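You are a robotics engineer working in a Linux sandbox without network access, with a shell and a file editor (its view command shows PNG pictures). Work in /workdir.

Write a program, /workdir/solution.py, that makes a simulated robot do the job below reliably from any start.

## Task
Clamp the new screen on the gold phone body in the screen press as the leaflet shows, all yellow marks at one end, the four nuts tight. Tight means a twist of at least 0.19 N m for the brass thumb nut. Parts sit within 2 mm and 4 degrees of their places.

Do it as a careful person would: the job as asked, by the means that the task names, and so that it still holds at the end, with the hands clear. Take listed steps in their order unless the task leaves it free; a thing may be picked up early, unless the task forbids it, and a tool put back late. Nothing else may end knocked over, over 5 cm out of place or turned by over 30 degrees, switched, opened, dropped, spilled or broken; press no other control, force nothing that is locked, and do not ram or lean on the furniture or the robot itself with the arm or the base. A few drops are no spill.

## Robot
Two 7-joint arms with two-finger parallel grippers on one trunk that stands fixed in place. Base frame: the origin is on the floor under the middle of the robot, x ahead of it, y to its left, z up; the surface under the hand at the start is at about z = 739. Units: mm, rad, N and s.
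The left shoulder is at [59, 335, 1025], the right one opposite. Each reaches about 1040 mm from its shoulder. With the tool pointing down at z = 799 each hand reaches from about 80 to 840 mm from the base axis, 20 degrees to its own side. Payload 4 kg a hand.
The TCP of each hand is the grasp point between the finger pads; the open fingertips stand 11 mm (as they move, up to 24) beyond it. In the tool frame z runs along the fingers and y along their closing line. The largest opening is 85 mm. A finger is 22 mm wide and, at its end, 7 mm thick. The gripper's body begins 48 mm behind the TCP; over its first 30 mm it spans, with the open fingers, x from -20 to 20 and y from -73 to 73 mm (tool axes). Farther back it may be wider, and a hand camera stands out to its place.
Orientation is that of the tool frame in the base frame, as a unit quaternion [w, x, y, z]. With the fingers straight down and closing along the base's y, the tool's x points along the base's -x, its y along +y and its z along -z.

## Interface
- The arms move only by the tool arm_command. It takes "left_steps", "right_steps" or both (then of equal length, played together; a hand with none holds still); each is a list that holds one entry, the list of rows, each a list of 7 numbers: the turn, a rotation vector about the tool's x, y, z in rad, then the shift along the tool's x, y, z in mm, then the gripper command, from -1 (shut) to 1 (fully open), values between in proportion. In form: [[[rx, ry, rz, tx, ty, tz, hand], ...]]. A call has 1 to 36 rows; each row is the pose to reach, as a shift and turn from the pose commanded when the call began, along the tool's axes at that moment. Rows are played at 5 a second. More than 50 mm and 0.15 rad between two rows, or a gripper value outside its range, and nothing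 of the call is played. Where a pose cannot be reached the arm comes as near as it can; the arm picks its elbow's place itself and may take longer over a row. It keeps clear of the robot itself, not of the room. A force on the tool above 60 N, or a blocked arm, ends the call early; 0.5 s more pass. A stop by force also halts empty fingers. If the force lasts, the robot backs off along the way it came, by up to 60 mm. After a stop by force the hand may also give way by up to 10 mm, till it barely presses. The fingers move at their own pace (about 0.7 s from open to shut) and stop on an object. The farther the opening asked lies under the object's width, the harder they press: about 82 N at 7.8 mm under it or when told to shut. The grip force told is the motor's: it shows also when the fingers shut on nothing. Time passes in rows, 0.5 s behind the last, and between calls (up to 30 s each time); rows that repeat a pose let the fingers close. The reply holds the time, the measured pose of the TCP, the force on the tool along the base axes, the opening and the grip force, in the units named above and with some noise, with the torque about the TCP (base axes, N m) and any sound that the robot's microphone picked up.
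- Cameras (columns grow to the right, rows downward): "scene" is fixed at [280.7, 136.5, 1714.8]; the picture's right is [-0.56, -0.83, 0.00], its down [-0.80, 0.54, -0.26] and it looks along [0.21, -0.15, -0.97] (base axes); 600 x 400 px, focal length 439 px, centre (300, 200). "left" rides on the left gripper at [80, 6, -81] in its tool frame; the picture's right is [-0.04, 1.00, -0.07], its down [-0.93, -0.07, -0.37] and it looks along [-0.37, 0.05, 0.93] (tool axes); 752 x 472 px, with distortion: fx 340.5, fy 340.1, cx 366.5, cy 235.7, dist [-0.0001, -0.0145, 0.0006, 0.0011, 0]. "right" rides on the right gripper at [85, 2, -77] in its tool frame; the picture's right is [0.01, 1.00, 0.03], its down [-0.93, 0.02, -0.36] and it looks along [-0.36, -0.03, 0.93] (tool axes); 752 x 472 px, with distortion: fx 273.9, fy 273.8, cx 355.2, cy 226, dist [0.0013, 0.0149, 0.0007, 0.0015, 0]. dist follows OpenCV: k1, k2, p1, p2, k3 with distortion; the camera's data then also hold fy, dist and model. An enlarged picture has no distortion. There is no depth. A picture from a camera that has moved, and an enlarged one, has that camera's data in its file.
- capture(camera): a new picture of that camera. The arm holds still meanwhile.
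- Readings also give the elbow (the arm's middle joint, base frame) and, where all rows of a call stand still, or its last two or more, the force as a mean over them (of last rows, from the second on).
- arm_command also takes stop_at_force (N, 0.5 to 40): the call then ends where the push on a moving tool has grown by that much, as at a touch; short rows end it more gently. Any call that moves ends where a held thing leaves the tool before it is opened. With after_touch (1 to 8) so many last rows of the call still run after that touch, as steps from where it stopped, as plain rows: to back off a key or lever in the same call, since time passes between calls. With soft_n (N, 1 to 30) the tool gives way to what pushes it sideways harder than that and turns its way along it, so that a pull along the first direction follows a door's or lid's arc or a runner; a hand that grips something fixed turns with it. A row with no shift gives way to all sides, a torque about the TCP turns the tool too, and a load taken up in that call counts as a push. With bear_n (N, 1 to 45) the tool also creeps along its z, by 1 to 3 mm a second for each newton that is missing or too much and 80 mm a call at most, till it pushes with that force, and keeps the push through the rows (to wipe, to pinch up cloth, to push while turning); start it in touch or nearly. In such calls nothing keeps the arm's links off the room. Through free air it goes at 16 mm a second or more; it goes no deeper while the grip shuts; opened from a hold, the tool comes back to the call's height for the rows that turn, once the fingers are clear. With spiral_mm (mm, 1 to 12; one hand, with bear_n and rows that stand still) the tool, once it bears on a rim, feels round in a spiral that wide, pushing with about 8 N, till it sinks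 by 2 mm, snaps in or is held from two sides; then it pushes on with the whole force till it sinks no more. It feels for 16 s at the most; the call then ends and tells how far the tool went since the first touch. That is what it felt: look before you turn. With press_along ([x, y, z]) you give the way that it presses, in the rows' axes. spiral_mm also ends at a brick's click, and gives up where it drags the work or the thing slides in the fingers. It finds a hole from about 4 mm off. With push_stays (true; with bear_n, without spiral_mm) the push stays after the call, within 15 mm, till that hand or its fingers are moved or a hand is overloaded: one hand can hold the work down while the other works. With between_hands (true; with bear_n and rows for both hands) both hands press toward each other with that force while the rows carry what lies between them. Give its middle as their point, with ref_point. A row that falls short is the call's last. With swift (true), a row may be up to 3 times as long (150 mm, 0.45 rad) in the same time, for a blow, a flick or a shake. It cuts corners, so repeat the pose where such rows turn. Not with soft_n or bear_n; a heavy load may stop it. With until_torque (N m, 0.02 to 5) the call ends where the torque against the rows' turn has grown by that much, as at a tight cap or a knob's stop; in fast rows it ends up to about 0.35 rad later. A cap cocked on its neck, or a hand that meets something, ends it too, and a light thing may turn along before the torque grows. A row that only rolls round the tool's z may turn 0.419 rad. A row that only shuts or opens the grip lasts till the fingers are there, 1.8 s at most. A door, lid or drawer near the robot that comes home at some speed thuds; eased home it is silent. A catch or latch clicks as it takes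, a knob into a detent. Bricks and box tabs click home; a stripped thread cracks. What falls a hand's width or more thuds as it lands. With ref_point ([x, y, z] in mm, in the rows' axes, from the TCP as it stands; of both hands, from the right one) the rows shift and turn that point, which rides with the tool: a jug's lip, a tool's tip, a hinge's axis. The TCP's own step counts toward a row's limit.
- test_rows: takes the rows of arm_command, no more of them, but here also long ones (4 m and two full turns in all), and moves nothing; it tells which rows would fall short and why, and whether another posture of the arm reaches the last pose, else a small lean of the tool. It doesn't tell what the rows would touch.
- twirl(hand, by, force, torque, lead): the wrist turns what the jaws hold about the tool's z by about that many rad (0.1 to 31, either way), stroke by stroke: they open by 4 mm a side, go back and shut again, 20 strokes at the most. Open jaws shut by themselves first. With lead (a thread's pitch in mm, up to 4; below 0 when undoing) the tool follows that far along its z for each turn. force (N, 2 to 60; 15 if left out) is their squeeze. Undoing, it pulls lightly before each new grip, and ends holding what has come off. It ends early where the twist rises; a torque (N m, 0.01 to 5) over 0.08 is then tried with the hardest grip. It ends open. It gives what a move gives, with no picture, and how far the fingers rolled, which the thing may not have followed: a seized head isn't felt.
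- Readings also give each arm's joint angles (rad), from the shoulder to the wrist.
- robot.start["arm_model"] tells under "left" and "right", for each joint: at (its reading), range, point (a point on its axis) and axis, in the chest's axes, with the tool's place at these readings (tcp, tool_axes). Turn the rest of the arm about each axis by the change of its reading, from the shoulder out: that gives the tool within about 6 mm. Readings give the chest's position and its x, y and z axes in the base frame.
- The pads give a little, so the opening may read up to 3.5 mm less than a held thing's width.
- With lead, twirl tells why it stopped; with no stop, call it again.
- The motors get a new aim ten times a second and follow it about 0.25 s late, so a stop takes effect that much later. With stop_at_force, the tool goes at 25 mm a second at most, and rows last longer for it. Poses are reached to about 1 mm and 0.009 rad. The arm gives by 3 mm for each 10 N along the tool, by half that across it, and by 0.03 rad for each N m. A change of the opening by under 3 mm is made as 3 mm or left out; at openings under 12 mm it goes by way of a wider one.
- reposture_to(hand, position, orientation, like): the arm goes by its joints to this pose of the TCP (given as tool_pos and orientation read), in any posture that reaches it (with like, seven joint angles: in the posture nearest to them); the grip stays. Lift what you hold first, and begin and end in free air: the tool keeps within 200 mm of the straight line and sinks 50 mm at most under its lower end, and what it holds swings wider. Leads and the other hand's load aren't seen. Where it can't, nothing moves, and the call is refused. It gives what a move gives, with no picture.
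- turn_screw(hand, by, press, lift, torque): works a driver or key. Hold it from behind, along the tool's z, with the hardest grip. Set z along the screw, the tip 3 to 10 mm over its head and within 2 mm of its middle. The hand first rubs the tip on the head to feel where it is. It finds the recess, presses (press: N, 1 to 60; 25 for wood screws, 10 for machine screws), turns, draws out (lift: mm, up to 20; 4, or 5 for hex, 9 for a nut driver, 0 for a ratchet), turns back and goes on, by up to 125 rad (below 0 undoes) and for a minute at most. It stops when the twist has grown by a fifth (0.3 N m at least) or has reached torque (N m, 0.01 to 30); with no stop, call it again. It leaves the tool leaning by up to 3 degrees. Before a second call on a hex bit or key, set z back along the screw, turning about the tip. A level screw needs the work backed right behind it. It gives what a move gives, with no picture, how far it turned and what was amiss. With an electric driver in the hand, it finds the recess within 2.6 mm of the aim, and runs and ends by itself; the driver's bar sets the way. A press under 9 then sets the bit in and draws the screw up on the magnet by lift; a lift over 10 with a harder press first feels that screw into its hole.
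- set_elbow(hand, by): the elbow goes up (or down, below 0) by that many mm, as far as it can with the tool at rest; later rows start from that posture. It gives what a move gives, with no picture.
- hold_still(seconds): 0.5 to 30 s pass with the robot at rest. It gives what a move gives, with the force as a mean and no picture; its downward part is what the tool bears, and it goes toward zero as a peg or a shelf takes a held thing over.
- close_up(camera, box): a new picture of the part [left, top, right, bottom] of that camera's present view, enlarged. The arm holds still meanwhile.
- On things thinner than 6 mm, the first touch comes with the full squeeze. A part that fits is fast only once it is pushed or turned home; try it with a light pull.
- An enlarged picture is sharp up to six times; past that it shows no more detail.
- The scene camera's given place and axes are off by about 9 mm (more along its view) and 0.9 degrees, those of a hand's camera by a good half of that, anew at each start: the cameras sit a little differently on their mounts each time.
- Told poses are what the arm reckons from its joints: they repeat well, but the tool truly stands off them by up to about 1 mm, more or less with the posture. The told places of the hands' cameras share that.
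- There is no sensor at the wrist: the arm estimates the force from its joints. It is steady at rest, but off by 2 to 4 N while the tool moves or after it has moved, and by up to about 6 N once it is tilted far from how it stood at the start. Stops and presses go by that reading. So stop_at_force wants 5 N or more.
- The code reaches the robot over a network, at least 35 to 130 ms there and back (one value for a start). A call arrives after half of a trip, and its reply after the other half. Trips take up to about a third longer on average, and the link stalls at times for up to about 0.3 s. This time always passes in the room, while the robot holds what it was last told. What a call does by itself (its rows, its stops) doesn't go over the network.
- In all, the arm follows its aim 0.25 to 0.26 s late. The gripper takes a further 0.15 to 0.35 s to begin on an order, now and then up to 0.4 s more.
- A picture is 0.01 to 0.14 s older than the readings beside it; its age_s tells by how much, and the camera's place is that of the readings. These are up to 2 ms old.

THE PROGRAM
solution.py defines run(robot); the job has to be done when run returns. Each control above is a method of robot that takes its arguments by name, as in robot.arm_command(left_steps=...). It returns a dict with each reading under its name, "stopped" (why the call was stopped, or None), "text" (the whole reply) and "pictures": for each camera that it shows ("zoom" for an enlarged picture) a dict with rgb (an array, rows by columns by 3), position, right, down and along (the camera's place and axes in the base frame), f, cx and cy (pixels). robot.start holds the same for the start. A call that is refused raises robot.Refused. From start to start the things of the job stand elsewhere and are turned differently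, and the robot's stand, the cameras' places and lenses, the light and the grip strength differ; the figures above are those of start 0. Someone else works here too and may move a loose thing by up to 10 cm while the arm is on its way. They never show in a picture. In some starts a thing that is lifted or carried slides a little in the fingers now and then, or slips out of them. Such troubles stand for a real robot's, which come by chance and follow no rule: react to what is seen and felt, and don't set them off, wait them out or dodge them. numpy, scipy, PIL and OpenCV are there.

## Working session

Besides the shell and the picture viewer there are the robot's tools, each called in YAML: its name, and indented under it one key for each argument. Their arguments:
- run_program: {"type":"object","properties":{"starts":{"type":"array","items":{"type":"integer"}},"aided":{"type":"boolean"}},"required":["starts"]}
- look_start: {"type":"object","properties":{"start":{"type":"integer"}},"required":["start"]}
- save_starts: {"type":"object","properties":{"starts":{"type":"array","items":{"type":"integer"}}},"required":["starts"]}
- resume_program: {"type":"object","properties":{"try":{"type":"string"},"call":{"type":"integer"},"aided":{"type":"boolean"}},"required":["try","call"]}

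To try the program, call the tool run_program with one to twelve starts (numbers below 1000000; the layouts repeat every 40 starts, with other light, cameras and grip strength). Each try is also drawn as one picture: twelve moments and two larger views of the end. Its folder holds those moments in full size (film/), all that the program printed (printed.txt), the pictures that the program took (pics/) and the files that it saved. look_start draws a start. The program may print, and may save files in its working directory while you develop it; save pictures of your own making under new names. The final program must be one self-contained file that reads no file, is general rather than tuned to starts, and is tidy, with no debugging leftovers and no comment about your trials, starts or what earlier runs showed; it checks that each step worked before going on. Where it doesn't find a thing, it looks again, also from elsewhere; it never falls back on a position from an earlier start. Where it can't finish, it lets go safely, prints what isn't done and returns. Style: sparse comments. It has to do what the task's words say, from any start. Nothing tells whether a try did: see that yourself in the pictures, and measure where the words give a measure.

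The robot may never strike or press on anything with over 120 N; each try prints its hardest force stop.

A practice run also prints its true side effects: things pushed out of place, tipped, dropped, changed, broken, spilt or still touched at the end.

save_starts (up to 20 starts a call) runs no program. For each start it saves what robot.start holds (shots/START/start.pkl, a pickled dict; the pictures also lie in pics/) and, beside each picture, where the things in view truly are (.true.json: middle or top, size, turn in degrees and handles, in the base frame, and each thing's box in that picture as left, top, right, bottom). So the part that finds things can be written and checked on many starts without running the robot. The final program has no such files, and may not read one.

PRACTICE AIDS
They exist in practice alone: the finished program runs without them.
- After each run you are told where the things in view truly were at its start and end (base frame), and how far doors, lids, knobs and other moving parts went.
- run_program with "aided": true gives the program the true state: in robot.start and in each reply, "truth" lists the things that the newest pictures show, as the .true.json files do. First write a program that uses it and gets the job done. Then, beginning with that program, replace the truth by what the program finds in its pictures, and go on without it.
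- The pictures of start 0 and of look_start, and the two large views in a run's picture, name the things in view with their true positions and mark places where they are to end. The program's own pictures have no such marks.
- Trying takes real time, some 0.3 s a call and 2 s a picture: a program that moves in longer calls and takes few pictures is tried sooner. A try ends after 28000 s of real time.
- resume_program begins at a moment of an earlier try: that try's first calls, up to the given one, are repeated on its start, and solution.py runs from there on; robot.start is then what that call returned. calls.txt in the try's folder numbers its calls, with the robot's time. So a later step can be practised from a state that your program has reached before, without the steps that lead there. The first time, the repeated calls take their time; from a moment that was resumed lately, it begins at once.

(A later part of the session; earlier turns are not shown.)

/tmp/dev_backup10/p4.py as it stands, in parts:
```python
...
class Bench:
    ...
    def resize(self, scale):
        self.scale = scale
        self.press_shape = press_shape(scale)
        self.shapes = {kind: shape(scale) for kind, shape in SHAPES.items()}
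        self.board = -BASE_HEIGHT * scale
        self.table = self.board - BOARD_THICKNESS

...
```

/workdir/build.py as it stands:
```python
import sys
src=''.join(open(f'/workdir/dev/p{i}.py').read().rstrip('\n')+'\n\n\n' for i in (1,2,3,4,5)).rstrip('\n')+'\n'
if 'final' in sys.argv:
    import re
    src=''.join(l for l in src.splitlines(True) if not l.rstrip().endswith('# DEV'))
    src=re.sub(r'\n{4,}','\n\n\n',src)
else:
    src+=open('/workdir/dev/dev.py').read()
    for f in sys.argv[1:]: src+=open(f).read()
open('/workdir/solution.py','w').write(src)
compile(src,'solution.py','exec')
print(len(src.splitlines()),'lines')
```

```bash
cd /workdir && cat dev/p4.py
```

```text
# ------------------------------------------------------------------- bench

# Where the parts go, in the leaflet's order: kind, x, y, z, yaw, and how far
# above that seat a part first meets the press.
Seat = namedtuple("Seat", "kind x y z yaw entry")
SCREEN_TOP = 15.6
SEATS = [Seat("mould", -PIN[0], 0, 19.9, -90, 11), Seat("mould", PIN[0], 0, 19.9, 90, 11),
         Seat("body", 0, 0, 12.8, 0, 19), Seat("screen", 0, 0, SCREEN_TOP, 0, 12),
         Seat("foam", 0, 0, 20.6, 0, 22), Seat("plate", 0, 0, 28.7, 0, 5),
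         *(Seat("bar", x * STUD[0], 0, 37.5, 90, 14) for x in (-1, 1)),
         *(Seat("nut", x * STUD[0], y * STUD[1], 51.5, 0, 1) for x, y in CORNERS[::-1])]
PERIOD = dict(mould=360, body=360, screen=360, foam=180, plate=180, bar=180, nut=30)
ON_RAILS = ("body", "screen", "foam", "plate", "bar")
SEARCH_AREA = level(610, 0, 758, -90)
LEAFLET = np.resize(np.array([0, -1, 0.65, 162]) / np.hypot(1, 0.65), (18, 4))


def attitudes(kind):
    """The ways in which a part may lie after a fall, in groups that differ little."""
    step, pitches, rolls = 4, range(-32, 33, 8), range(-48, 49, 12)
    if kind == "bar":
        rolls = range(0, 180, 15)
    elif kind == "mould":
        step, pitches, rolls = 6, (-90, -36, -18, 0, 18, 36, 90), range(0, 360, 18)
    elif kind == "nut":
        step, pitches, rolls = 15, [0], range(0, 181, 15)
    quarters = range(0, 180 if PERIOD[kind] == 180 else 360, 90)
    for first, pitch, roll in itertools.product(quarters, pitches, rolls):
        leaning = frame(turn=(0, pitch, 0)) @ frame(turn=(roll, 0, 0))
        yield [level(0, 0, 0, yaw) @ leaning for yaw in range(first, first + 90, step)]


class Part:
    def __init__(self, kind, shape, pose):
        """Of the poses that look alike, it takes the most upright, and for a nut one with a level x."""
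        if PERIOD[kind] == 180 and pose[2, 2] < 0:
            pose = pose @ frame((0, 0, -shape.height), (180, 0, 0))
        if kind == "nut" and slant(pose) > 10:
            pose = pose @ level(0, 0, 0, np.degrees(np.arctan2(-pose[2, 0], pose[2, 1])))
        self.kind, self.shape, self.pose = kind, shape, pose
        self.seat = None

    def solids(self):
        return moved(self.shape.solids, self.pose)

    def outline(self):
        return apply(self.pose, self.shape.edges[:, :3])

    def surroundings(self, margin):
        points = self.shape.edges[:, :3]
        bounds = zip(points.min(0) - (margin, margin, 0), points.max(0) + (margin, margin, 0))
        return apply(self.pose, list(itertools.product(*bounds)))


def joined(parts):
    return np.concatenate([NOTHING, *(part.solids() for part in parts)])


class Bench:
    """What is known of the press and the parts, and how the hands get to see them."""

    def __init__(self, robot):
        self.hands = [Hand(robot, side) for side in ("left", "right")]
        self.room = self.press = SEARCH_AREA
        self.parts, self.rails = [], NOTHING
        self.resize(1)

    def resize(self, scale):
        self.scale = scale
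        self.press_shape = press_shape(scale)
        self.shapes = {kind: shape(scale) for kind, shape in SHAPES.items()}
        self.board = -BASE_HEIGHT * scale
        self.table = self.board - BOARD_THICKNESS

    def solids(self, but=()):
        parts = joined(part for part in self.parts if part not in but)
        return np.r_[moved(self.press_shape.solids, self.press), parts]

    def obstacles(self, but=()):
        room = [LEAFLET, box((-365, 365), (-72, 130), (-99, self.board - 1)),
                box((-999, 999), (-999, 999), (-99, self.table - 1))]
        return np.r_[self.solids(but), moved(np.array(room), self.room)]

    def lifted(self, pose, extra=0):
        """The tool's pose, raised till the fingertips pass over everything."""
        tips = pose[2, 3] - np.abs(pose[2, :3]) @ (PAD, 40, 22)
        return raised(pose, max(0, self.press[2, 3] + 64 * self.scale + extra - tips))

    def nearest_hand(self, point):
        return min(self.hands, key=lambda hand: norm(point - hand.shoulder))

    def park(self, hand):
        if not hand.parked:
            spot = (360, self.room[1, 3] + hand.sign * 370, self.room[2, 3] + 230)
            poses = [frame(spot) @ pointing_down(yaw) for yaw in range(0, 360, 15)]
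            roll = np.clip(hand.roll, 60, 300)
            self.go(hand, min(poses, key=lambda pose: abs(hand.posture(pose)[2] - roll)))
            hand.parked = True

    def go(self, hand, goal):
        above = self.lifted(hand.aim)
        if above[2, 3] > hand.aim[2, 3] + 4:
            hand.move(above)
        hand.move(goal)

    def travel(self, hand, goal):
        for other in self.hands:
            if other is not hand:
                self.park(other)
        hand.parked = False
        self.go(hand, goal)

    def viewpoint(self, hand, point, distance, roll, tilt):
        """A pose that shows the point, leaning toward the shoulder as far as the reach needs."""
        bearing = np.degrees(np.arctan2(*(point - hand.shoulder)[1::-1]))
        obstacles = self.obstacles()
        for back, lean in itertools.product((0, 30, 60), range(0, 50, 4)):
            sight = hand.mount[:3, 3] + (distance + back) * unit((-1, 0, 2.8))
            pose = (level(*point, bearing) @ frame(turn=(0, -lean, 0))
                    @ pointing_down(hand.sign * roll, tilt) @ frame(-sight))
            if hand.reaches(pose) and clearance(obstacles, apply(pose, hand_points(WIDEST))) > 25:
                return pose
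        return None

    def visit(self, hand, point, distance, roll, tilt):
        pose = self.viewpoint(hand, point, distance, roll, tilt)
        if pose is None:
            return False
        if not hand.part:
            hand.grip = WIDEST
        try:
            self.travel(hand, pose)
        except Retry as trouble:
            print(trouble)
            return False
        return True

    def spot_press(self, view):
        fits = [Fit(None, 0)]
        for height in (-22, 0, 22):
            top = TopView(view, raised(SEARCH_AREA, (self.press - SEARCH_AREA)[2, 3] + height), (260, 200))
            for place in top.find_level(self.press_shape, range(0, 360, 4), 1):
                if place.support > 0.25:
                    fits.append(fit_pose([view], self.press_shape, place.pose, (10, 10, 20, 1, 1, 5), WIDE))
                    log(1, "spot", place.support, fits[-1].support, fits[-1].pose[:3, 3], heading(fits[-1].pose))  # DEV
        return strongest(fits)

    def overviews(self, hands):
        for x, hand in itertools.product((620, 520, 700), hands):
            if self.visit(hand, np.array([x, 60 * hand.sign, self.press[2, 3]]), 380, 40, 0):
                yield hand.look()

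    def find_press(self):
        for view in itertools.chain([hand.first_view for hand in self.hands], self.overviews(self.hands)):
            pose, support = self.spot_press(view)
            if support > 0.65:
                eye = view.pose[:3, 3]
                self.resize((eye[2] - self.press[2, 3]) / (eye[2] - pose[2, 3]))
                self.room = self.press = level(*eye + self.scale * (pose[:3, 3] - eye), heading(pose))
                return
        raise GiveUp("the press was not found")

    def calibrate(self, hand):
        """Measures the press, its size and the true seat of the hand's camera; tells if all views agree."""
        sightings, guess = [], self.press
        doubt = np.array([5, 5, 9, 0.6, 0.6, 0.6, 20, 20, 8, 0.1, 0.1, 5, 0.1])

        def misses(x):
            fix, press = frame(x[:3], x[3:6]), guess @ frame(x[6:9], x[9:12])
            result = [x / doubt]
            for told, points, planes, weight in sightings:
                local = planes @ inv(told @ fix) @ press
                result.append(weight * ((local[:, :3] * points).sum(1) + local[:, 3] / (1 + x[12])))
            return np.concatenate(result)

        x, hand.camera_fix = np.r_[np.zeros(12), self.scale - 1], np.eye(4)
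        for stand in ((300, 40, -15), (175, 45, 12), (175, 110, -12), (175, 175, -38), (185, 240, -5),
                      (250, 300, -30), (200, 270, -20), (220, 200, -25), (200, 80, 0), (180, 45, -30)):
            if len(sightings) == 6 or not self.visit(hand, apply(self.press, (0, 0, 10)), *stand):
                continue
            view = hand.look(apply(self.press, [(100 * i, 70 * j, z) for i, j in CORNERS for z in (0, 30)]))
            pose, support = fit_pose([view], self.press_shape, self.press, (8, 8, 15, 2, 2, 3), WIDE)
            log(1, "calib", hand.side, stand, support, pose[:3, 3] - self.press[:3, 3])  # DEV
            if support < 0.7:
                view = hand.look()
                pose, support = self.spot_press(view)
            if support < 0.6:
                continue
            rows = match_edges(view, self.press_shape, pose, 1, NOTHING)
            points, planes, weight = rows[:, :3] / self.scale, rows[:, 3:7] @ view.pose, 4 * rows[:, 7] ** 0.5
            sightings.append((view.told, points, planes, weight))
            x = least_squares(misses, x, loss="soft_l1", x_scale=doubt, ftol=1e-5).x
            log(1, "  agree", np.mean(np.abs(misses(x)) > 5), np.abs(x / doubt)[[0, 1, 2, 3, 4, 5, 8, 12]].max())  # DEV
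            if np.mean(np.abs(misses(x)) > 5) > 0.06 or np.abs(x / doubt)[[*range(6), 8]].max() > 4.5:
                self.follow_press(pose)
                return False
            hand.camera_fix = frame(x[:3], x[3:6])
            hand.press = self.press = guess @ frame(x[6:9], x[9:12])
            self.resize(1 + x[12])
        log(1, "calibrated", hand.side, x[:6], self.press[:3, 3], turn_of(self.press), "scale %.4f" % self.scale, "res", np.median(np.abs(misses(x))) * 0.25)  # DEV
        offset = (self.press - self.room)[:3, 3]
        self.room = self.press if norm(offset[:2]) < 30 else raised(self.room, offset[2])
        return len(sightings) >= 4

    def assembly(self):
        seated = [(part.shape, inv(self.press) @ part.pose) for part in self.parts if part.seat]
        return Assembly([(self.press_shape, np.eye(4)), *seated])

    def follow_press(self, pose):
        """The press stands loose, so it is taken to be where it was last seen, with all that sits in it."""
        shift = level(*pose[:2, 3], 0, heading(pose)) @ inv(level(*self.press[:2, 3], 0, heading(self.press)))
        self.press = shift @ self.press
        for part in self.parts:
            if part.seat:
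                part.pose = shift @ part.pose
        for hand in self.hands:
            hand.press = raised(self.press, (hand.press - self.press)[2, 3])

    def find_press_again(self, hand):
        for view in self.overviews([hand]):
            nearby = fit_pose([view], self.assembly(), hand.press, (15, 15, 0.3, 0.05, 0.05, 6), (14, *WIDE))
            pose, support = strongest([nearby, self.spot_press(view)])
            if support > 0.6:
                return self.follow_press(pose)

    def landmarks(self):
        return apply(self.press, [(50 * i, 58 * j, z) for i, j in CORNERS for z in (10, 46)])

    def press_in(self, view):
        """The press as this view shows it, which cancels the errors of the arm's posture."""
        known, whole = view.hand.press, self.assembly()
        parts, loose = joined(self.parts), joined(part for part in self.parts if not part.seat)
        pose, most = known, 0
        for yaw, x, y in itertools.product((0, -3, 3), (0, -6, 6), (0, -6, 6)):
            guess = known @ level(x, y, 0, yaw)
            rough = fit_pose([view], whole, guess, (5, 5, 0.3, 0.05, 0.05, 4), NEAR, loose)
            exact = fit_pose([view], self.press_shape, rough.pose, (1, 1, 0.3, 0.05, 0.05, 0.3), FINE, parts)
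            support = (rough.support + (exact.support or rough.support)) / 2
            if support > most + 0.03:
                pose, most = (exact if exact.support > 0.6 else rough).pose, support
            if most > 0.78:
                break
        log(2, "  press", "%.2f %s %.2f" % (most, (inv(known) @ pose)[:3, 3], heading(inv(known) @ pose)))  # DEV
        if most < 0.5:
            self.find_press_again(view.hand)
            raise Retry("the press has moved")
        self.follow_press(pose)
        return pose

    def missing(self):
        return Counter(seat.kind for seat in SEATS) - Counter(part.kind for part in self.parts)

    def vacant(self, part):
        """Whether there is room for the part; in falling it may have knocked loose ones aside a little."""
        core = apply(part.pose, part.shape.core)
        loose = [each for each in self.parts if not each.seat and each.kind != part.kind]
        overlap = (beyond_faces(joined(loose), core).max(1) < 0.7).any(0).mean()
        return clearance(self.solids(loose), core) > 0.7 and overlap < 0.35

    def twins(self, kind):
        return joined(part for part in self.parts if part.kind == kind)

    def candidates(self, views, kind, x, y, lift):
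        """Pairs of merit and part, for parts that lie level about that far over their usual height."""
        shape = self.shapes[kind]
        rails = RAIL_HEIGHT * (kind in ON_RAILS)
        plane = self.room @ level(x, y, self.board + rails + shape.height + lift)
        yaws, count = ([0], 5) if kind == "nut" else (range(0, PERIOD[kind], 4), 3)
        for view in views:
            top = TopView(view, plane, (215, 130), self.twins(kind))
            for pose, score in top.find_level(shape, yaws, count):
                support = 0.5
                if score > 0.6:
                    pose, support = fit_pose(views, shape, pose, (5, 5, 6 if lift else 0.7, 0.3, 0.3, 5))
                log(2, "  cand", kind, self.where(pose), "%.2f %.2f" % (score, support))  # DEV
                yield score * max(support, 0.5), Part(kind, shape, pose)

    def search(self, x, y, lifts):
        """Looks for the missing parts round a point of the room frame, and returns all candidates."""
        hand = self.nearest_hand(apply(self.room, (3 * x, y, 0)))
        roll = 45 if hand.roll < 180 else 310
        views = [hand.look() for side in (-45, 45)
                 if self.visit(hand, apply(self.room, (x - side * hand.sign, y, 0)), 310, roll, -10)]
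        found = [each for kind, lift in itertools.product(self.missing(), lifts)
                 for each in self.candidates(views, kind, x, y, lift)]
        for merit, part in sorted(found, key=lambda each: -each[0]):
            if merit > 0.6 and self.missing()[part.kind] and self.vacant(part):
                self.parts.append(part)
                log(1, "found", part.kind, self.where(part.pose), "%.2f" % merit, truth(part))  # DEV
        return found

    def tumbled_guesses(self, views, kind, spot):
        """Rough poses of a part that lies anyhow round a spot on the board."""
        lifts = (10, 26, 42) if norm((spot - self.press)[:2, 3]) < 170 else (10,)
        for view, lift in itertools.product(views[::2], lifts):
            top = TopView(view, raised(spot, lift), (110, 110), self.twins(kind))
            places = [strongest(top.find_tumbled(self.shapes[kind], attitude) for attitude in group)
                      for group in attitudes(kind)]
            yield [pose for pose, score in sorted(places, key=lambda fit: -fit.support)[:40] if score > 0.3]

    def inspect(self, suspect):
        """Looks from three sides for a part near the suspected pose, however it lies."""
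        kind, shape, others = suspect.kind, suspect.shape, self.solids()
        spot = self.room @ level(*apply(inv(self.room), suspect.pose[:3, 3])[:2], self.board)
        region = apply(spot, np.c_[ring(8, 125), np.zeros(8)])
        hand = self.nearest_hand(spot[:3, 3])
        rolls = (45, 45, 125) if hand.roll < 180 else (310, 310, 230)
        views = [hand.look(region) for roll, tilt in zip(rolls, (-20, 15, 10))
                 if self.visit(hand, spot[:3, 3], 240, roll, tilt)]
        if len(views) < 2:
            return
        most, best = 0.6 if kind == "foam" else 0.7, None
        for guesses in itertools.chain([[suspect.pose]], self.tumbled_guesses(views, kind, spot)):
            for guess in guesses:
                pose, support = fit_pose(views, shape, guess, (6, 6, 6, 10, 10, 10), WIDE[1:], others)
                share = np.mean([colour_share(view, shape.patches[0], pose, others) for view in views])
                merit, part = support * min(1, share / 0.7), Part(kind, shape, pose)
                log(3, "  try", kind, self.where(guess), self.where(pose), "%.2f %.2f" % (support, share), self.vacant(part))  # DEV
                if merit > most and self.vacant(part):
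                    most, best = merit, part
            if most > 0.9:
                break
        log(1, "inspect", kind, self.where(suspect.pose), len(views), "%.2f" % most, *([self.where(best.pose), truth(best)] if best else []))  # DEV
        if best:
            self.parts.append(best)

    def survey(self, *hints):
        """Searches the bench, first round the hints, and takes a closer look at doubtful finds."""
        spots = [apply(inv(self.room), point)[:2] for point in hints]
        found, inspected = [], []
        for x, y in [*spots, (0, 20), (-240, 0), (240, 0), (-150, -150), (150, -150)]:
            if self.missing():
                found += self.search(x, y, (-2, 12, 26))
        for _, part in sorted(found, key=lambda each: -each[0]):
            fresh = all(norm((each.pose - part.pose)[:2, 3]) > 70
                        for each in inspected if each.kind == part.kind)
            if fresh and self.missing()[part.kind] and len(inspected) < 6:
                inspected.append(part)
                self.inspect(part)

    def find_again(self, part):
        self.parts.remove(part)
        self.inspect(part)
        self.survey(part.pose[:3, 3])

    def on_press(self, part):
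        return all(np.abs(apply(inv(self.press), part.pose[:3, 3])[:2]) < (100, 70))

    def loose(self, kind):
        return [part for part in self.parts if part.kind == kind and not part.seat]

    def free_places(self, part, attitude):
        """Places on the table in front of the board, given like seats in the press frame."""
        points, others = part.shape.edges[::4, :3], self.solids([part])
        height = self.table - apply(attitude, points)[:, 2].min()
        places = [inv(self.press) @ self.room @ level(x, -145, height, yaw) @ attitude
                  for x in (-160, -80, 0, 80, 160) for yaw in range(0, 360, 45)]
        return [place for place in places if clearance(others, apply(self.press @ place, points)) > 30]

    def note_rails(self):
        """The long parts are laid out on pairs of rails, which stay behind."""
        heights = (self.press[2, 3] - 99, self.press[2, 3] + self.board + RAIL_HEIGHT)
        pair = np.array([box((x - 3, x + 3), (-18, 18), heights) for x in (-36, 36)])
        beds = [level(*part.pose[:2, 3], 0, heading(part.pose)) for part in self.parts if part.kind in ON_RAILS]
        self.rails = np.concatenate([NOTHING, *(moved(pair, bed) for bed in beds)])

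    def slides(self, part):
        """Directions in which the part can slide, each with a place it gets to and how awkward that is."""
        others, outline = self.solids([part]), part.outline() + (0, 0, 2.5)
        touching = min(0, clearance(others, outline)) - 1.5
        for angle, far in itertools.product(range(0, 360, 30), (55, 110)):
            axes = level(*outline.mean(0), heading(self.press) + angle)
            way = [outline + step * axes[:3, 0] for step in range(5, far + 1, 5)]
            x, y, _ = apply(inv(self.room), way[-1]).T
            in_bounds = abs(x.mean()) < 340 and y.mean() > -160 and y.max() < 140
            if in_bounds and all(clearance(others, points) > touching for points in way):
                snags = np.mean([(beyond_faces(self.rails, points).max(1) < 0).any() for points in way])
                cramped = ramp(beyond_faces(others, way[-1]).max(1), 40, 0).mean(1).sum()
                place = inv(self.press) @ frame(far * axes[:3, 0]) @ part.pose
                yield angle, axes, place, cramped + 2.5 * snags + (far + 2 * max(0, y.mean())) / 400

    def where(self, pose):  # DEV
        p = inv(self.press) @ pose  # DEV
        return "(%.1f %.1f %.1f y%.1f s%.1f)" % (*p[:3, 3], heading(p), slant(p))  # DEV
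```

```bash
cd /workdir && ls runs | tail -20; d=$(ls -d runs/*250008* | head -1); echo $d; ls $d; sed -n 125,160p $d/calls.txt | cut -c1-400; cat $d/printed.txt
```

```text
033_start39
033_start99842
034_start12345
035_start12345
036_start12345
037_start12345
038_start200000
038_start210001
038_start220002
038_start230003
038_start240005
038_start250008
038_start260010
038_start270013
038_start280016
038_start290021
038_start300025
038_start310027
039_start280016
040_start250008
runs/038_start250008
calls.txt
film
film.png
pics
printed.txt
solution.py
125 228.0 s arm_command
126 229.6 s arm_command
127 229.7 s close_up
128 233.5 s arm_command
129 236.2 s arm_command
130 236.3 s close_up
131 240.0 s arm_command
132 242.6 s arm_command
133 243.4 s arm_command
134 244.6 s arm_command
135 245.8 s arm_command
136 247.0 s arm_command
137 248.4 s arm_command
138 250.1 s arm_command
139 251.5 s arm_command
140 253.3 s arm_command
141 257.4 s arm_command
142 259.4 s arm_command
143 260.6 s arm_command
144 261.8 s arm_command
145 262.8 s arm_command
146 263.9 s arm_command
147 265.9 s arm_command
148 269.1 s arm_command
149 269.2 s close_up
150 271.6 s arm_command
151 271.7 s close_up
152 275.1 s arm_command
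153 275.2 s close_up
154 285.6 s arm_command
155 285.7 s capture
156 287.3 s arm_command
157 287.4 s capture
158 290.2 s arm_command
159 290.2 s capture
160 291.9 s arm_command
Trying the foam again: the right hand was stopped: stopped in row 5 (right hand): the held thing left the tool; the commanded pose is now the measured one
Not done, as no foam was found. Still to fit: foam, plate, bar, bar, nut, nut, nut, nut.
```

```bash
cd /workdir && cat /tmp/foam.py; cat dev/dev.py; python build.py /tmp/foam.py; ls runs/040_start250008; cat runs/040_start250008/printed.txt
```

```text
def _run(robot):
    robot.start["pictures"]={c:robot.capture(camera=c)["pictures"][c] for c in("left","right")}
    print(robot.start["text"])


import pickle as _pickle, time as _time, traceback as _tb
np.set_printoptions(precision=2, suppress=True, linewidth=200)
_S = dict(time=0, call=0, truth=[], lines=[], replies=[], quiet=False)
_NAMES = dict(plate='black pressure plate', bar='blue clamp bar', nut='brass thumb nut', body='gold phone body', mould='green mould end', screen='new white screen', foam='orange foam pad')


def log(level_, *words):
    text = "%4d %6.1f " % (_S["call"], _S["time"]) + " ".join("%.2f" % w if isinstance(w, float) else str(w) for w in words)
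    _S["lines"].append("%d|%s" % (level_, text))
    if level_ <= _S.get("level", -1):
        print(text)


def extra(d):
    return [l[:150] for l in d['text'].split('\n') if l and not l.startswith(('left_', 'right_', 'chest', 'time')) and 'allow a turn' not in l] or ""


def truth(part):
    ts = [t for t in _S["truth"] if t["name"] == _NAMES[part.kind]]
    if not ts:
        return ""
    mid = apply(part.pose, (0, 8.6 * part.shape.height / 19.9, -0.4 * part.shape.height) if part.kind == "mould" else (0, 0, -part.shape.height / 2))
    t = min(ts, key=lambda t: norm(t["centre"] - mid))
    return "T%s yaw %s/%.0f tilt %s" % (np.round(mid - t["centre"], 1), t["yaw"], heading(part.pose), t.get("tilt"))


class _Recorder:
    def __init__(self, robot):
        self._r, self.start, self.Refused = robot, robot.start, robot.Refused
        self._keep("start", {}, robot.start)

    def _keep(self, name, k, d):
        _S["time"] = d.get("time", _S["time"])
        if d.get("truth"):
            _S["truth"] = d["truth"]
        d = dict(d)
        d["pictures"] = {c: {a: b for a, b in p.items() if a != "rgb"} for c, p in d.get("pictures", {}).items()}
        _S["replies"].append((name, k, d))

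    def __getattr__(self, name):
        def call(**k):
            _S["call"] += 1
            if _S["time"] > _S.get("cap", 1700):
                raise RuntimeError("cap")
            d = getattr(self._r, name)(**k)
            self._keep(name, k, d)
            return d
        return call


_run = run


def run(robot):
    t0, c0 = _time.time(), _time.process_time()
    try:
        _run(_Recorder(robot))
    except Exception:
        log(-1, _tb.format_exc()[-900:])
    log(-1, "end: real %.0f cpu %.0f retries %d" % (_time.time() - t0, _time.process_time() - c0, sum("RETRY" in l for l in _S["lines"])))
    open("log.txt", "w").write("\n".join(_S["lines"]) + "\n")
    _pickle.dump(_S["replies"], open("replies.pkl", "wb"))
1784 lines
calls.txt
film
film.png
log.txt
pics
printed.txt
replies.pkl
solution.py
time: 251.5
left_tool_pos: [360.1, 311.2, 981.7]
left_orientation: [0.001, 0.866, -0.501, -0.002]
left_ft_force: [-3.0, 0.0, 0.3]
left_ft_torque: [-0.03, -0.58, -0.11]
left_opening: 63.3
left_grasp_force: 0.1
left_joint angles: [-0.422, 0.091, -0.517, 2.0, 0.052, 1.066, 0.93]
left_elbow: [90.0, 350.2, 1444.1]
right_tool_pos: [644.1, -243.7, 860.9]
right_orientation: [0.0, 0.714, 0.7, 0.0]
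right_ft_force: [0.4, -0.1, -0.7]
right_ft_torque: [0.01, 0.13, 0.15]
right_opening: 21.1
right_grasp_force: 3.8
right_joint angles: [-0.15, 0.918, -0.637, 1.192, 0.534, 1.192, 1.065]
right_elbow: [386.9, -386.0, 1283.0]
right joints allow a turn about the tool's z of: [4.887, -2.269]
chest position: [-0.1, -0.0, 1024.7]
chest axes: [[1.0, 0.0, 0.0], [0.0, 1.0, 0.0], [0.0, 0.0, 1.0]]
   2  251.5 end: real 2 cpu 0 retries 0
```

resume_program:
  try: "038_start250008"
  call: 147

```text
start 250008: the program ran to its end; ended at 266 s after 2 calls; force stops 0; side effects: pr foam is still touched; picture: runs/041_start250008/film.png
truly, at the start (base frame, mm): green mould end middle [765.0, -5.0, 752.0], turned 177.0 degrees; blue clamp bar middle [697.0, 227.0, 752.0], turned -92.0 degrees; green mould end middle [769.0, -103.0, 752.0], turned 171.0 degrees; blue clamp bar middle [681.0, -346.0, 752.0], turned -92.0 degrees; gold phone body middle [635.0, 125.0, 752.0], turned -83.0 degrees; new white screen middle [746.0, 120.0, 750.0], turned 92.0 degrees; orange foam pad middle [644.0, -243.0, 748.0], turned -92.0 degrees; black pressure plate middle [733.0, -245.0, 752.0], turned -92.0 degrees; brass thumb nut middle [674.0, 288.0, 747.0], turned 135.0 degrees; brass thumb nut middle [719.0, 273.0, 747.0], turned 168.0 degrees; brass thumb nut middle [630.0, -388.0, 747.0], turned 9.0 degrees; brass thumb nut middle [719.0, -416.0, 747.0], turned 163.0 degrees; screen press middle [674.0, -59.0, 768.0], turned -92.0 degrees; grey job board middle [704.0, -60.0, 742.0], turned -92.0 degrees
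truly, at the end (base frame, mm): green mould end middle [676.0, -1.0, 765.0], turned 88.0 degrees; green mould end middle [673.0, -117.0, 765.0], turned -92.0 degrees; blue clamp bar middle [681.0, -346.0, 752.0], turned -92.0 degrees; new white screen middle [675.0, -59.0, 767.0], turned -92.0 degrees; orange foam pad middle [544.0, -215.0, 832.0], turned -92.0 degrees; black pressure plate middle [733.0, -245.0, 752.0], turned -92.0 degrees; brass thumb nut middle [674.0, 288.0, 747.0], turned 135.0 degrees; brass thumb nut middle [630.0, -388.0, 747.0], turned 9.0 degrees; brass thumb nut middle [719.0, -416.0, 747.0], turned 163.0 degrees; screen press middle [674.0, -59.0, 768.0], turned -92.0 degrees; grey job board middle [704.0, -60.0, 742.0], turned -92.0 degrees; blue contact plate middle [611.0, -521.0, 751.0], turned -95.0 degrees; green radio board middle [693.0, -527.0, 751.0], turned -95.0 degrees
time: 265.9
left_tool_pos: [360.2, 311.1, 981.7]
left_orientation: [0.001, 0.866, -0.501, -0.002]
left_ft_force: [-2.8, 0.0, 0.4]
left_ft_torque: [-0.05, -0.5, -0.08]
left_opening: 63.3
left_grasp_force: 0.1
left_joint angles: [-0.422, 0.091, -0.517, 2.0, 0.052, 1.066, 0.93]
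left_elbow: [90.0, 350.2, 1444.1]
right_tool_pos: [525.0, -214.6, 836.3]
right_orientation: [-0.001, 0.717, 0.697, 0.004]
right_ft_force: [0.3, 0.1, -1.2]
right_ft_torque: [-0.08, 0.01, -0.03]
right_opening: 62.2
right_grasp_force: 0.1
right_joint angles: [-0.164, 0.744, -0.648, 1.681, 0.543, 0.897, 0.841]
right_elbow: [336.9, -382.0, 1337.0]
right joints allow a turn about the tool's z of: [5.236, -2.618]
chest position: [-0.1, -0.0, 1024.7]
chest axes: [[1.0, 0.0, 0.0], [0.0, 1.0, 0.0], [0.0, 0.0, 1.0]]
   2  265.9 end: real 2 cpu 0 retries 0
```

```bash
cd /workdir && ls runs/041_start250008/pics runs/041_start250008/film runs/040_start250008/pics
```

```text
runs/040_start250008/pics:
171_left.json
171_left.png
172_right.json
172_right.png

runs/041_start250008/film:
00_250s.png
01_250s.png
02_250s.png
03_264s.png
04_264s.png
05_264s.png
06_264s.png
07_264s.png
08_264s.png
09_266s.png
10_266s.png
11_266s.png

runs/041_start250008/pics:
182_left.json
182_left.png
183_right.json
183_right.png
```

View /workdir/runs/041_start250008/film.png

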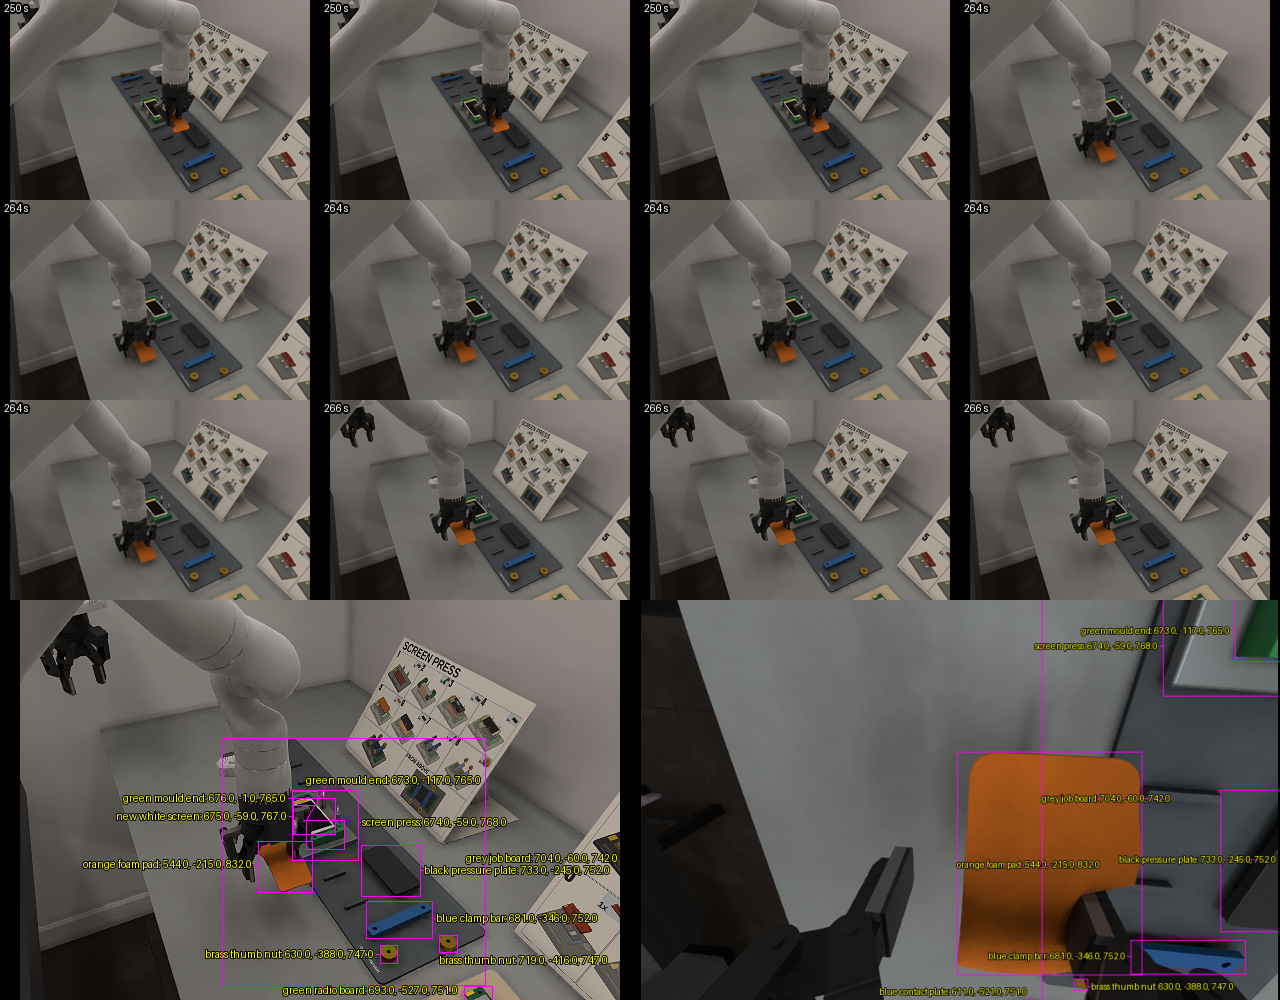

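```bash
cd /workdir && python -c "
from PIL import Image
a=Image.open('runs/040_start250008/pics/172_right.png');b=Image.open('runs/041_start250008/pics/183_right.png')
m=Image.new('RGB',(752*2,472));m.paste(a,(0,0));m.paste(b,(752,0));m.save('/tmp/m.png')"
```

```text
(no output)
```

View /tmp/m.png

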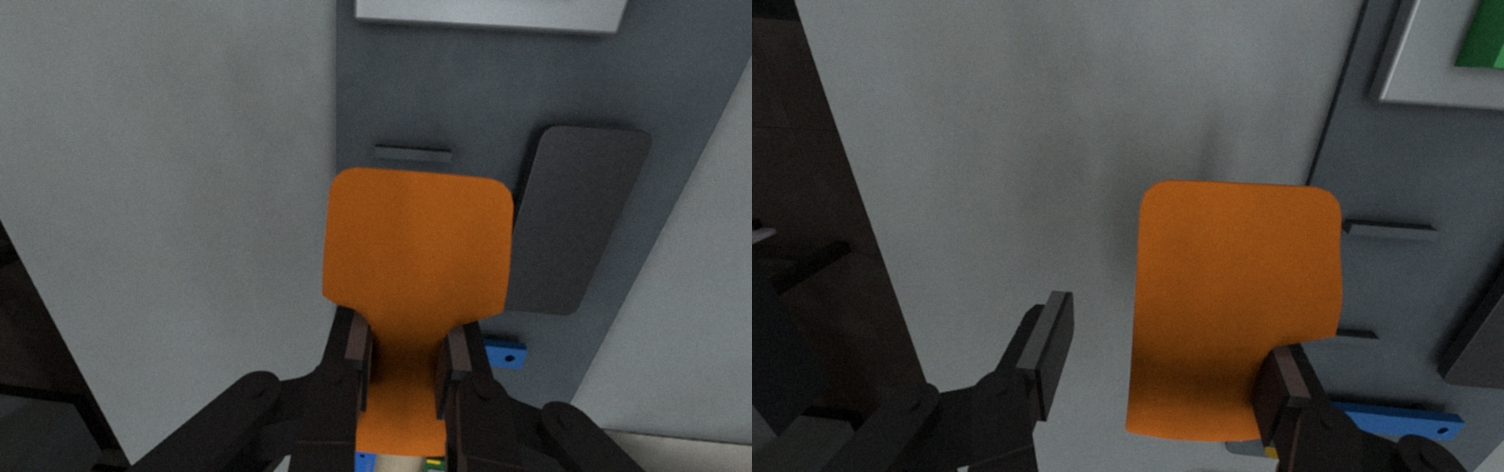

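```bash
cd /workdir && cat > /tmp/foam.py <<'EOF'

def _run(robot):
    robot.start["pictures"]={c:robot.capture(camera=c)["pictures"][c] for c in("left","right")}
    def rows(rs, **k):
        r = robot.arm_command(right_steps=[rs], **k)
        print(r["right_tool_pos"], r["right_opening"], r["right_grasp_force"], r["right_ft_force"], r["stopped"])
        return r
    def g(o): return 2*o/85-1
    def pic(): robot.close_up(camera="right", box=[180,130,600,470])
    pic()
    rows([[0,0,0,0,0,40,g(62)],[0,0,0,0,0,70,g(62)]])
    rows([[0,0,0,0,0,0,g(85)]]); pic()
    rows([[0,0,0,0,0,0,g(22)]]); pic()
    rows([[0,0,0,0,0,0,g(85)]]); pic()
    rows([[0,0,0,0,0,-40,g(85)]]); pic()
EOF
python build.py /tmp/foam.py
```

```text
1795 lines
```

resume_program:
  try: "038_start250008"
  call: 147

```text
start 250008: the program ran to its end; ended at 274 s after 12 calls; force stops 0; side effects: none; picture: runs/042_start250008/film.png
truly, at the start (base frame, mm): green mould end middle [765.0, -5.0, 752.0], turned 177.0 degrees; blue clamp bar middle [697.0, 227.0, 752.0], turned -92.0 degrees; green mould end middle [769.0, -103.0, 752.0], turned 171.0 degrees; blue clamp bar middle [681.0, -346.0, 752.0], turned -92.0 degrees; gold phone body middle [635.0, 125.0, 752.0], turned -83.0 degrees; new white screen middle [746.0, 120.0, 750.0], turned 92.0 degrees; orange foam pad middle [644.0, -243.0, 748.0], turned -92.0 degrees; black pressure plate middle [733.0, -245.0, 752.0], turned -92.0 degrees; brass thumb nut middle [674.0, 288.0, 747.0], turned 135.0 degrees; brass thumb nut middle [719.0, 273.0, 747.0], turned 168.0 degrees; brass thumb nut middle [630.0, -388.0, 747.0], turned 9.0 degrees; brass thumb nut middle [719.0, -416.0, 747.0],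 turned 163.0 degrees; screen press middle [674.0, -59.0, 768.0], turned -92.0 degrees; grey job board middle [704.0, -60.0, 742.0], turned -92.0 degrees
truly, at the end (base frame, mm): green mould end middle [676.0, -1.0, 765.0], turned 88.0 degrees; green mould end middle [673.0, -117.0, 765.0], turned -92.0 degrees; blue clamp bar middle [681.0, -346.0, 752.0], turned -92.0 degrees; new white screen middle [675.0, -59.0, 767.0], turned -92.0 degrees; orange foam pad middle [506.0, -213.0, 737.0], turned -92.0 degrees; black pressure plate middle [733.0, -245.0, 752.0], turned -92.0 degrees; brass thumb nut middle [674.0, 288.0, 747.0], turned 135.0 degrees; brass thumb nut middle [630.0, -388.0, 747.0], turned 9.0 degrees; brass thumb nut middle [719.0, -416.0, 747.0], turned 163.0 degrees; screen press middle [674.0, -59.0, 768.0], turned -92.0 degrees; grey job board middle [704.0, -60.0, 742.0], turned -92.0 degrees; green radio board middle [693.0, -527.0, 751.0], turned -95.0 degrees
[525.1, -213.8, 766.2] 62.2 0.0 [0.4, -0.6, 0.4] None
[524.7, -213.9, 766.0] 85.1 0.0 [0.4, -0.7, 0.6] None
[524.7, -213.9, 766.0] 22.6 0.0 [0.4, -0.6, 0.7] None
[524.7, -213.9, 766.0] 85.1 0.1 [0.5, -0.6, 0.6] None
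[524.9, -214.7, 806.9] 85.1 0.2 [0.6, 0.0, -0.1] None
  12  273.5 end: real 11 cpu 0 retries 0
```

```bash
cd /workdir && ls runs/042_start250008/pics && python -c "
from PIL import Image
import glob
fs=sorted(glob.glob('runs/042_start250008/pics/*zoom*.png'))
m=Image.new('RGB',(500*3,400*2))
for i,f in enumerate(fs): m.paste(Image.open(f).resize((500,400)),(500*(i%3),400*(i//3)))
m.save('/tmp/m.png')"
```

```text
183_left.json
183_left.png
184_right.json
184_right.png
185_zoom.json
185_zoom.png
188_zoom.json
188_zoom.png
190_zoom.json
190_zoom.png
192_zoom.json
192_zoom.png
194_zoom.json
194_zoom.png
```

View /tmp/m.png

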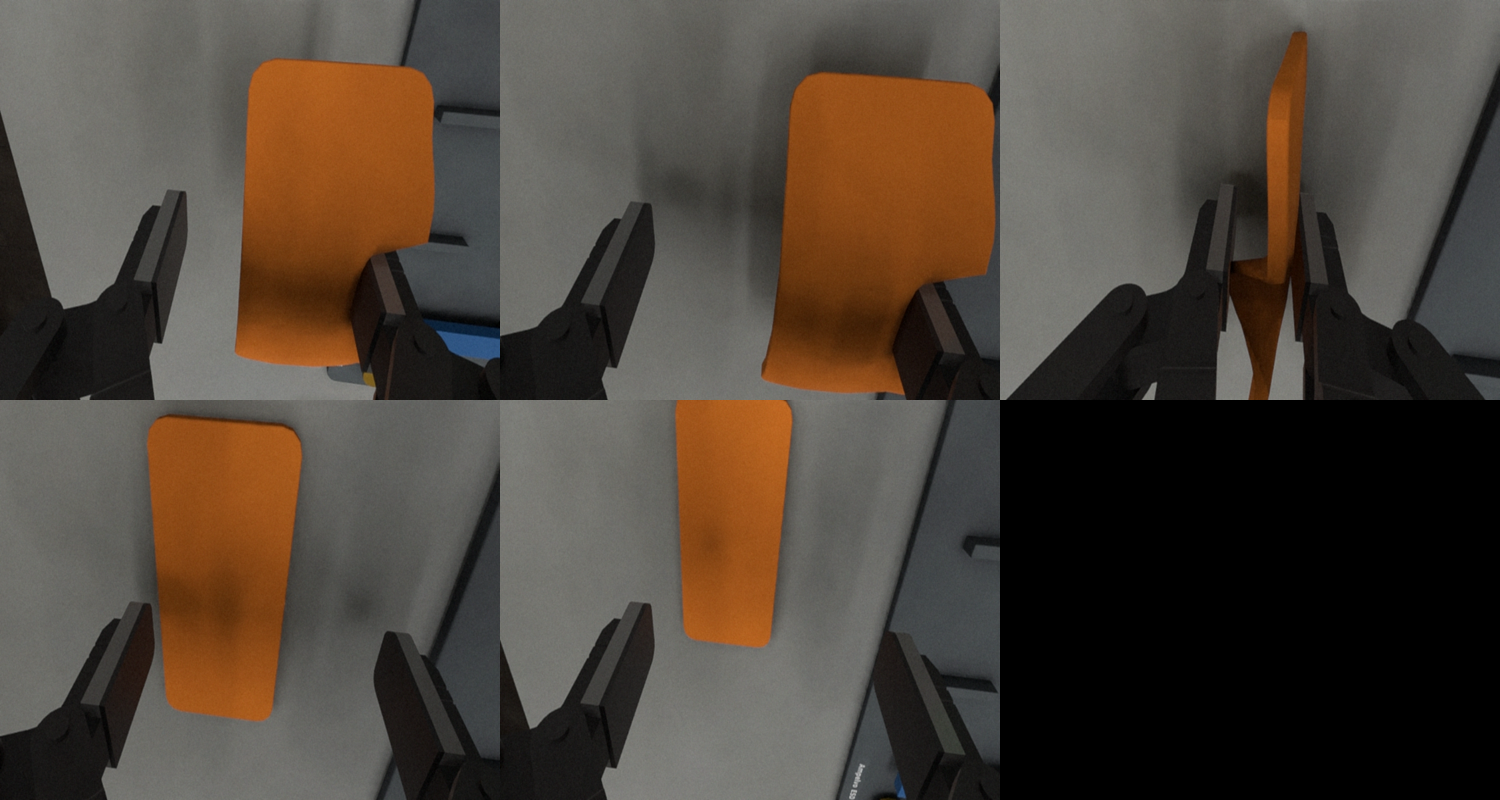

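```bash
cd /workdir && cat > /tmp/foam.py <<'EOF'

def _run(robot):
    def rows(rs, **k):
        r = robot.arm_command(right_steps=[rs], **k)
        print(r["right_tool_pos"], r["right_opening"], r["right_grasp_force"], r["right_ft_force"], r["stopped"])
        return r
    def g(o): return 2*o/85-1
    def pic(): robot.close_up(camera="right", box=[180,130,600,470])
    for k in range(2):
        rows([[0,0,0,0,0,40,g(62)],[0,0,0,0,0,68,g(62)],[0,0,0,0,0,75,g(62)]])
        for o in (21,33,45,56,62):
            rows([[0,0,0,0,0,0,g(o)]])
            if o in (21,62): pic()
        rows([[0,0,0,0,0,-8,g(62)],[0,0,0,0,0,-26,g(62)],[0,0,0,0,0,-50,g(62)],[0,0,0,0,0,-75,g(62)]]); pic()
EOF
python build.py /tmp/foam.py; grep -n "def colour_share" -A22 dev/p2.py; grep -n "def ring" -A5 dev/p1.py
```

```text
1794 lines
165:def colour_share(view, patch, pose, others, if_hidden=0):
166-    """How much of a patch of colour is seen where the pose puts it."""
167-    colour, points = patch[0], apply(pose, patch[1])
168-    pixels = view.pixels(apply(inv(view.pose), points))
169-    seen = view.shows(pixels) & ~blocked(np.r_[view.fingers, others], points, view.pose[:3, 3])
170-    rgb = view.colours(pixels[None])
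171-    return colour_maps(rgb, view.hand.white)[colour][0, seen].mean() if seen.any() else if_hidden
172-
173-
174-class TopView:
175-    """A picture laid flat on a level plane, as maps of colours and of edge directions."""
176-    CELL, DIRECTIONS, BORDER = 1.5, 12, 80
177-
178-    def __init__(self, view, plane, half_size, ignored=NOTHING):
179-        eye = view.pose[:3, 3]
180-        self.plane, self.eye = plane, apply(inv(plane), eye)
181-        self.xs, self.ys = (np.arange(-half, half, self.CELL) for half in half_size)
182-        x, y = np.meshgrid(self.xs, self.ys)
183-        points = apply(plane, np.dstack([x, y, 0 * x]))
184-        pixels = view.pixels(apply(inv(view.pose), points))
185-        sparse = points[2::5, 2::5]
186-        hidden = blocked(np.r_[view.fingers, ignored], 2 * sparse.reshape(-1, 3) - eye, eye, 2)
187-        hidden = cv2.resize(hidden.reshape(sparse.shape[:2]).astype(np.float32), x.shape[::-1]) > 0
87:def ring(count, radius=1.0):
88-    angles = (np.arange(count) + 0.5) * 2 * np.pi / count
89-    return radius * np.c_[np.cos(angles), np.sin(angles)]
90-
91-
92-def cylinder(x, y, radius, bottom, top):
```

resume_program:
  try: "038_start250008"
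  call: 147

```text
start 250008: the program ran to its end; ended at 285 s after 20 calls; force stops 0; side effects: none; picture: runs/043_start250008/film.png
truly, at the start (base frame, mm): green mould end middle [765.0, -5.0, 752.0], turned 177.0 degrees; blue clamp bar middle [697.0, 227.0, 752.0], turned -92.0 degrees; green mould end middle [769.0, -103.0, 752.0], turned 171.0 degrees; blue clamp bar middle [681.0, -346.0, 752.0], turned -92.0 degrees; gold phone body middle [635.0, 125.0, 752.0], turned -83.0 degrees; new white screen middle [746.0, 120.0, 750.0], turned 92.0 degrees; orange foam pad middle [644.0, -243.0, 748.0], turned -92.0 degrees; black pressure plate middle [733.0, -245.0, 752.0], turned -92.0 degrees; brass thumb nut middle [674.0, 288.0, 747.0], turned 135.0 degrees; brass thumb nut middle [719.0, 273.0, 747.0], turned 168.0 degrees; brass thumb nut middle [630.0, -388.0, 747.0], turned 9.0 degrees; brass thumb nut middle [719.0, -416.0, 747.0], turned 163.0 degrees; screen press middle [674.0, -59.0, 768.0], turned -92.0 degrees; grey job board middle [704.0, -60.0, 742.0], turned -92.0 degrees
truly, at the end (base frame, mm): green mould end middle [676.0, -1.0, 765.0], turned 88.0 degrees; green mould end middle [673.0, -117.0, 765.0], turned -92.0 degrees; blue clamp bar middle [681.0, -346.0, 752.0], turned -92.0 degrees; new white screen middle [675.0, -59.0, 767.0], turned -92.0 degrees; orange foam pad middle [514.0, -214.0, 737.0], turned -91.0 degrees; black pressure plate middle [733.0, -245.0, 752.0], turned -92.0 degrees; brass thumb nut middle [674.0, 288.0, 747.0], turned 135.0 degrees; brass thumb nut middle [630.0, -388.0, 747.0], turned 9.0 degrees; brass thumb nut middle [719.0, -416.0, 747.0], turned 163.0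 degrees; screen press middle [674.0, -59.0, 768.0], turned -92.0 degrees; grey job board middle [704.0, -60.0, 742.0], turned -92.0 degrees; blue contact plate middle [611.0, -521.0, 751.0], turned -95.0 degrees; green radio board middle [693.0, -527.0, 751.0], turned -95.0 degrees
[524.9, -214.5, 760.8] 62.2 0.1 [0.9, -0.2, 1.8] None
[524.7, -214.6, 760.7] 20.7 0.4 [0.8, -0.2, 2.0] None
[524.7, -214.6, 760.7] 32.9 0.0 [0.8, -0.2, 1.8] None
[524.7, -214.6, 760.7] 44.8 0.0 [0.8, -0.2, 1.9] None
[524.7, -214.6, 760.7] 55.5 0.0 [0.8, -0.2, 1.9] None
[524.7, -214.6, 760.7] 62.2 0.0 [0.8, -0.3, 1.8] None
[524.3, -214.6, 836.4] 62.2 0.2 [0.3, 0.7, -0.6] None
[524.9, -214.7, 760.8] 61.4 0.0 [0.8, -1.1, 0.9] None
[526.2, -213.7, 763.4] 21.5 0.1 [1.0, -0.1, 4.3] None
[525.3, -214.0, 762.4] 33.7 0.1 [0.8, -0.4, 4.1] None
[524.8, -214.0, 761.0] 45.5 0.1 [1.4, 0.0, 1.5] None
[524.8, -214.0, 761.0] 56.2 0.1 [1.3, -0.1, 1.4] None
[524.8, -214.0, 761.0] 62.5 0.0 [1.3, -0.1, 1.3] None
[524.6, -215.1, 836.5] 62.5 0.0 [1.0, -1.2, -0.8] None
  20  284.8 end: real 23 cpu 0 retries 0
```

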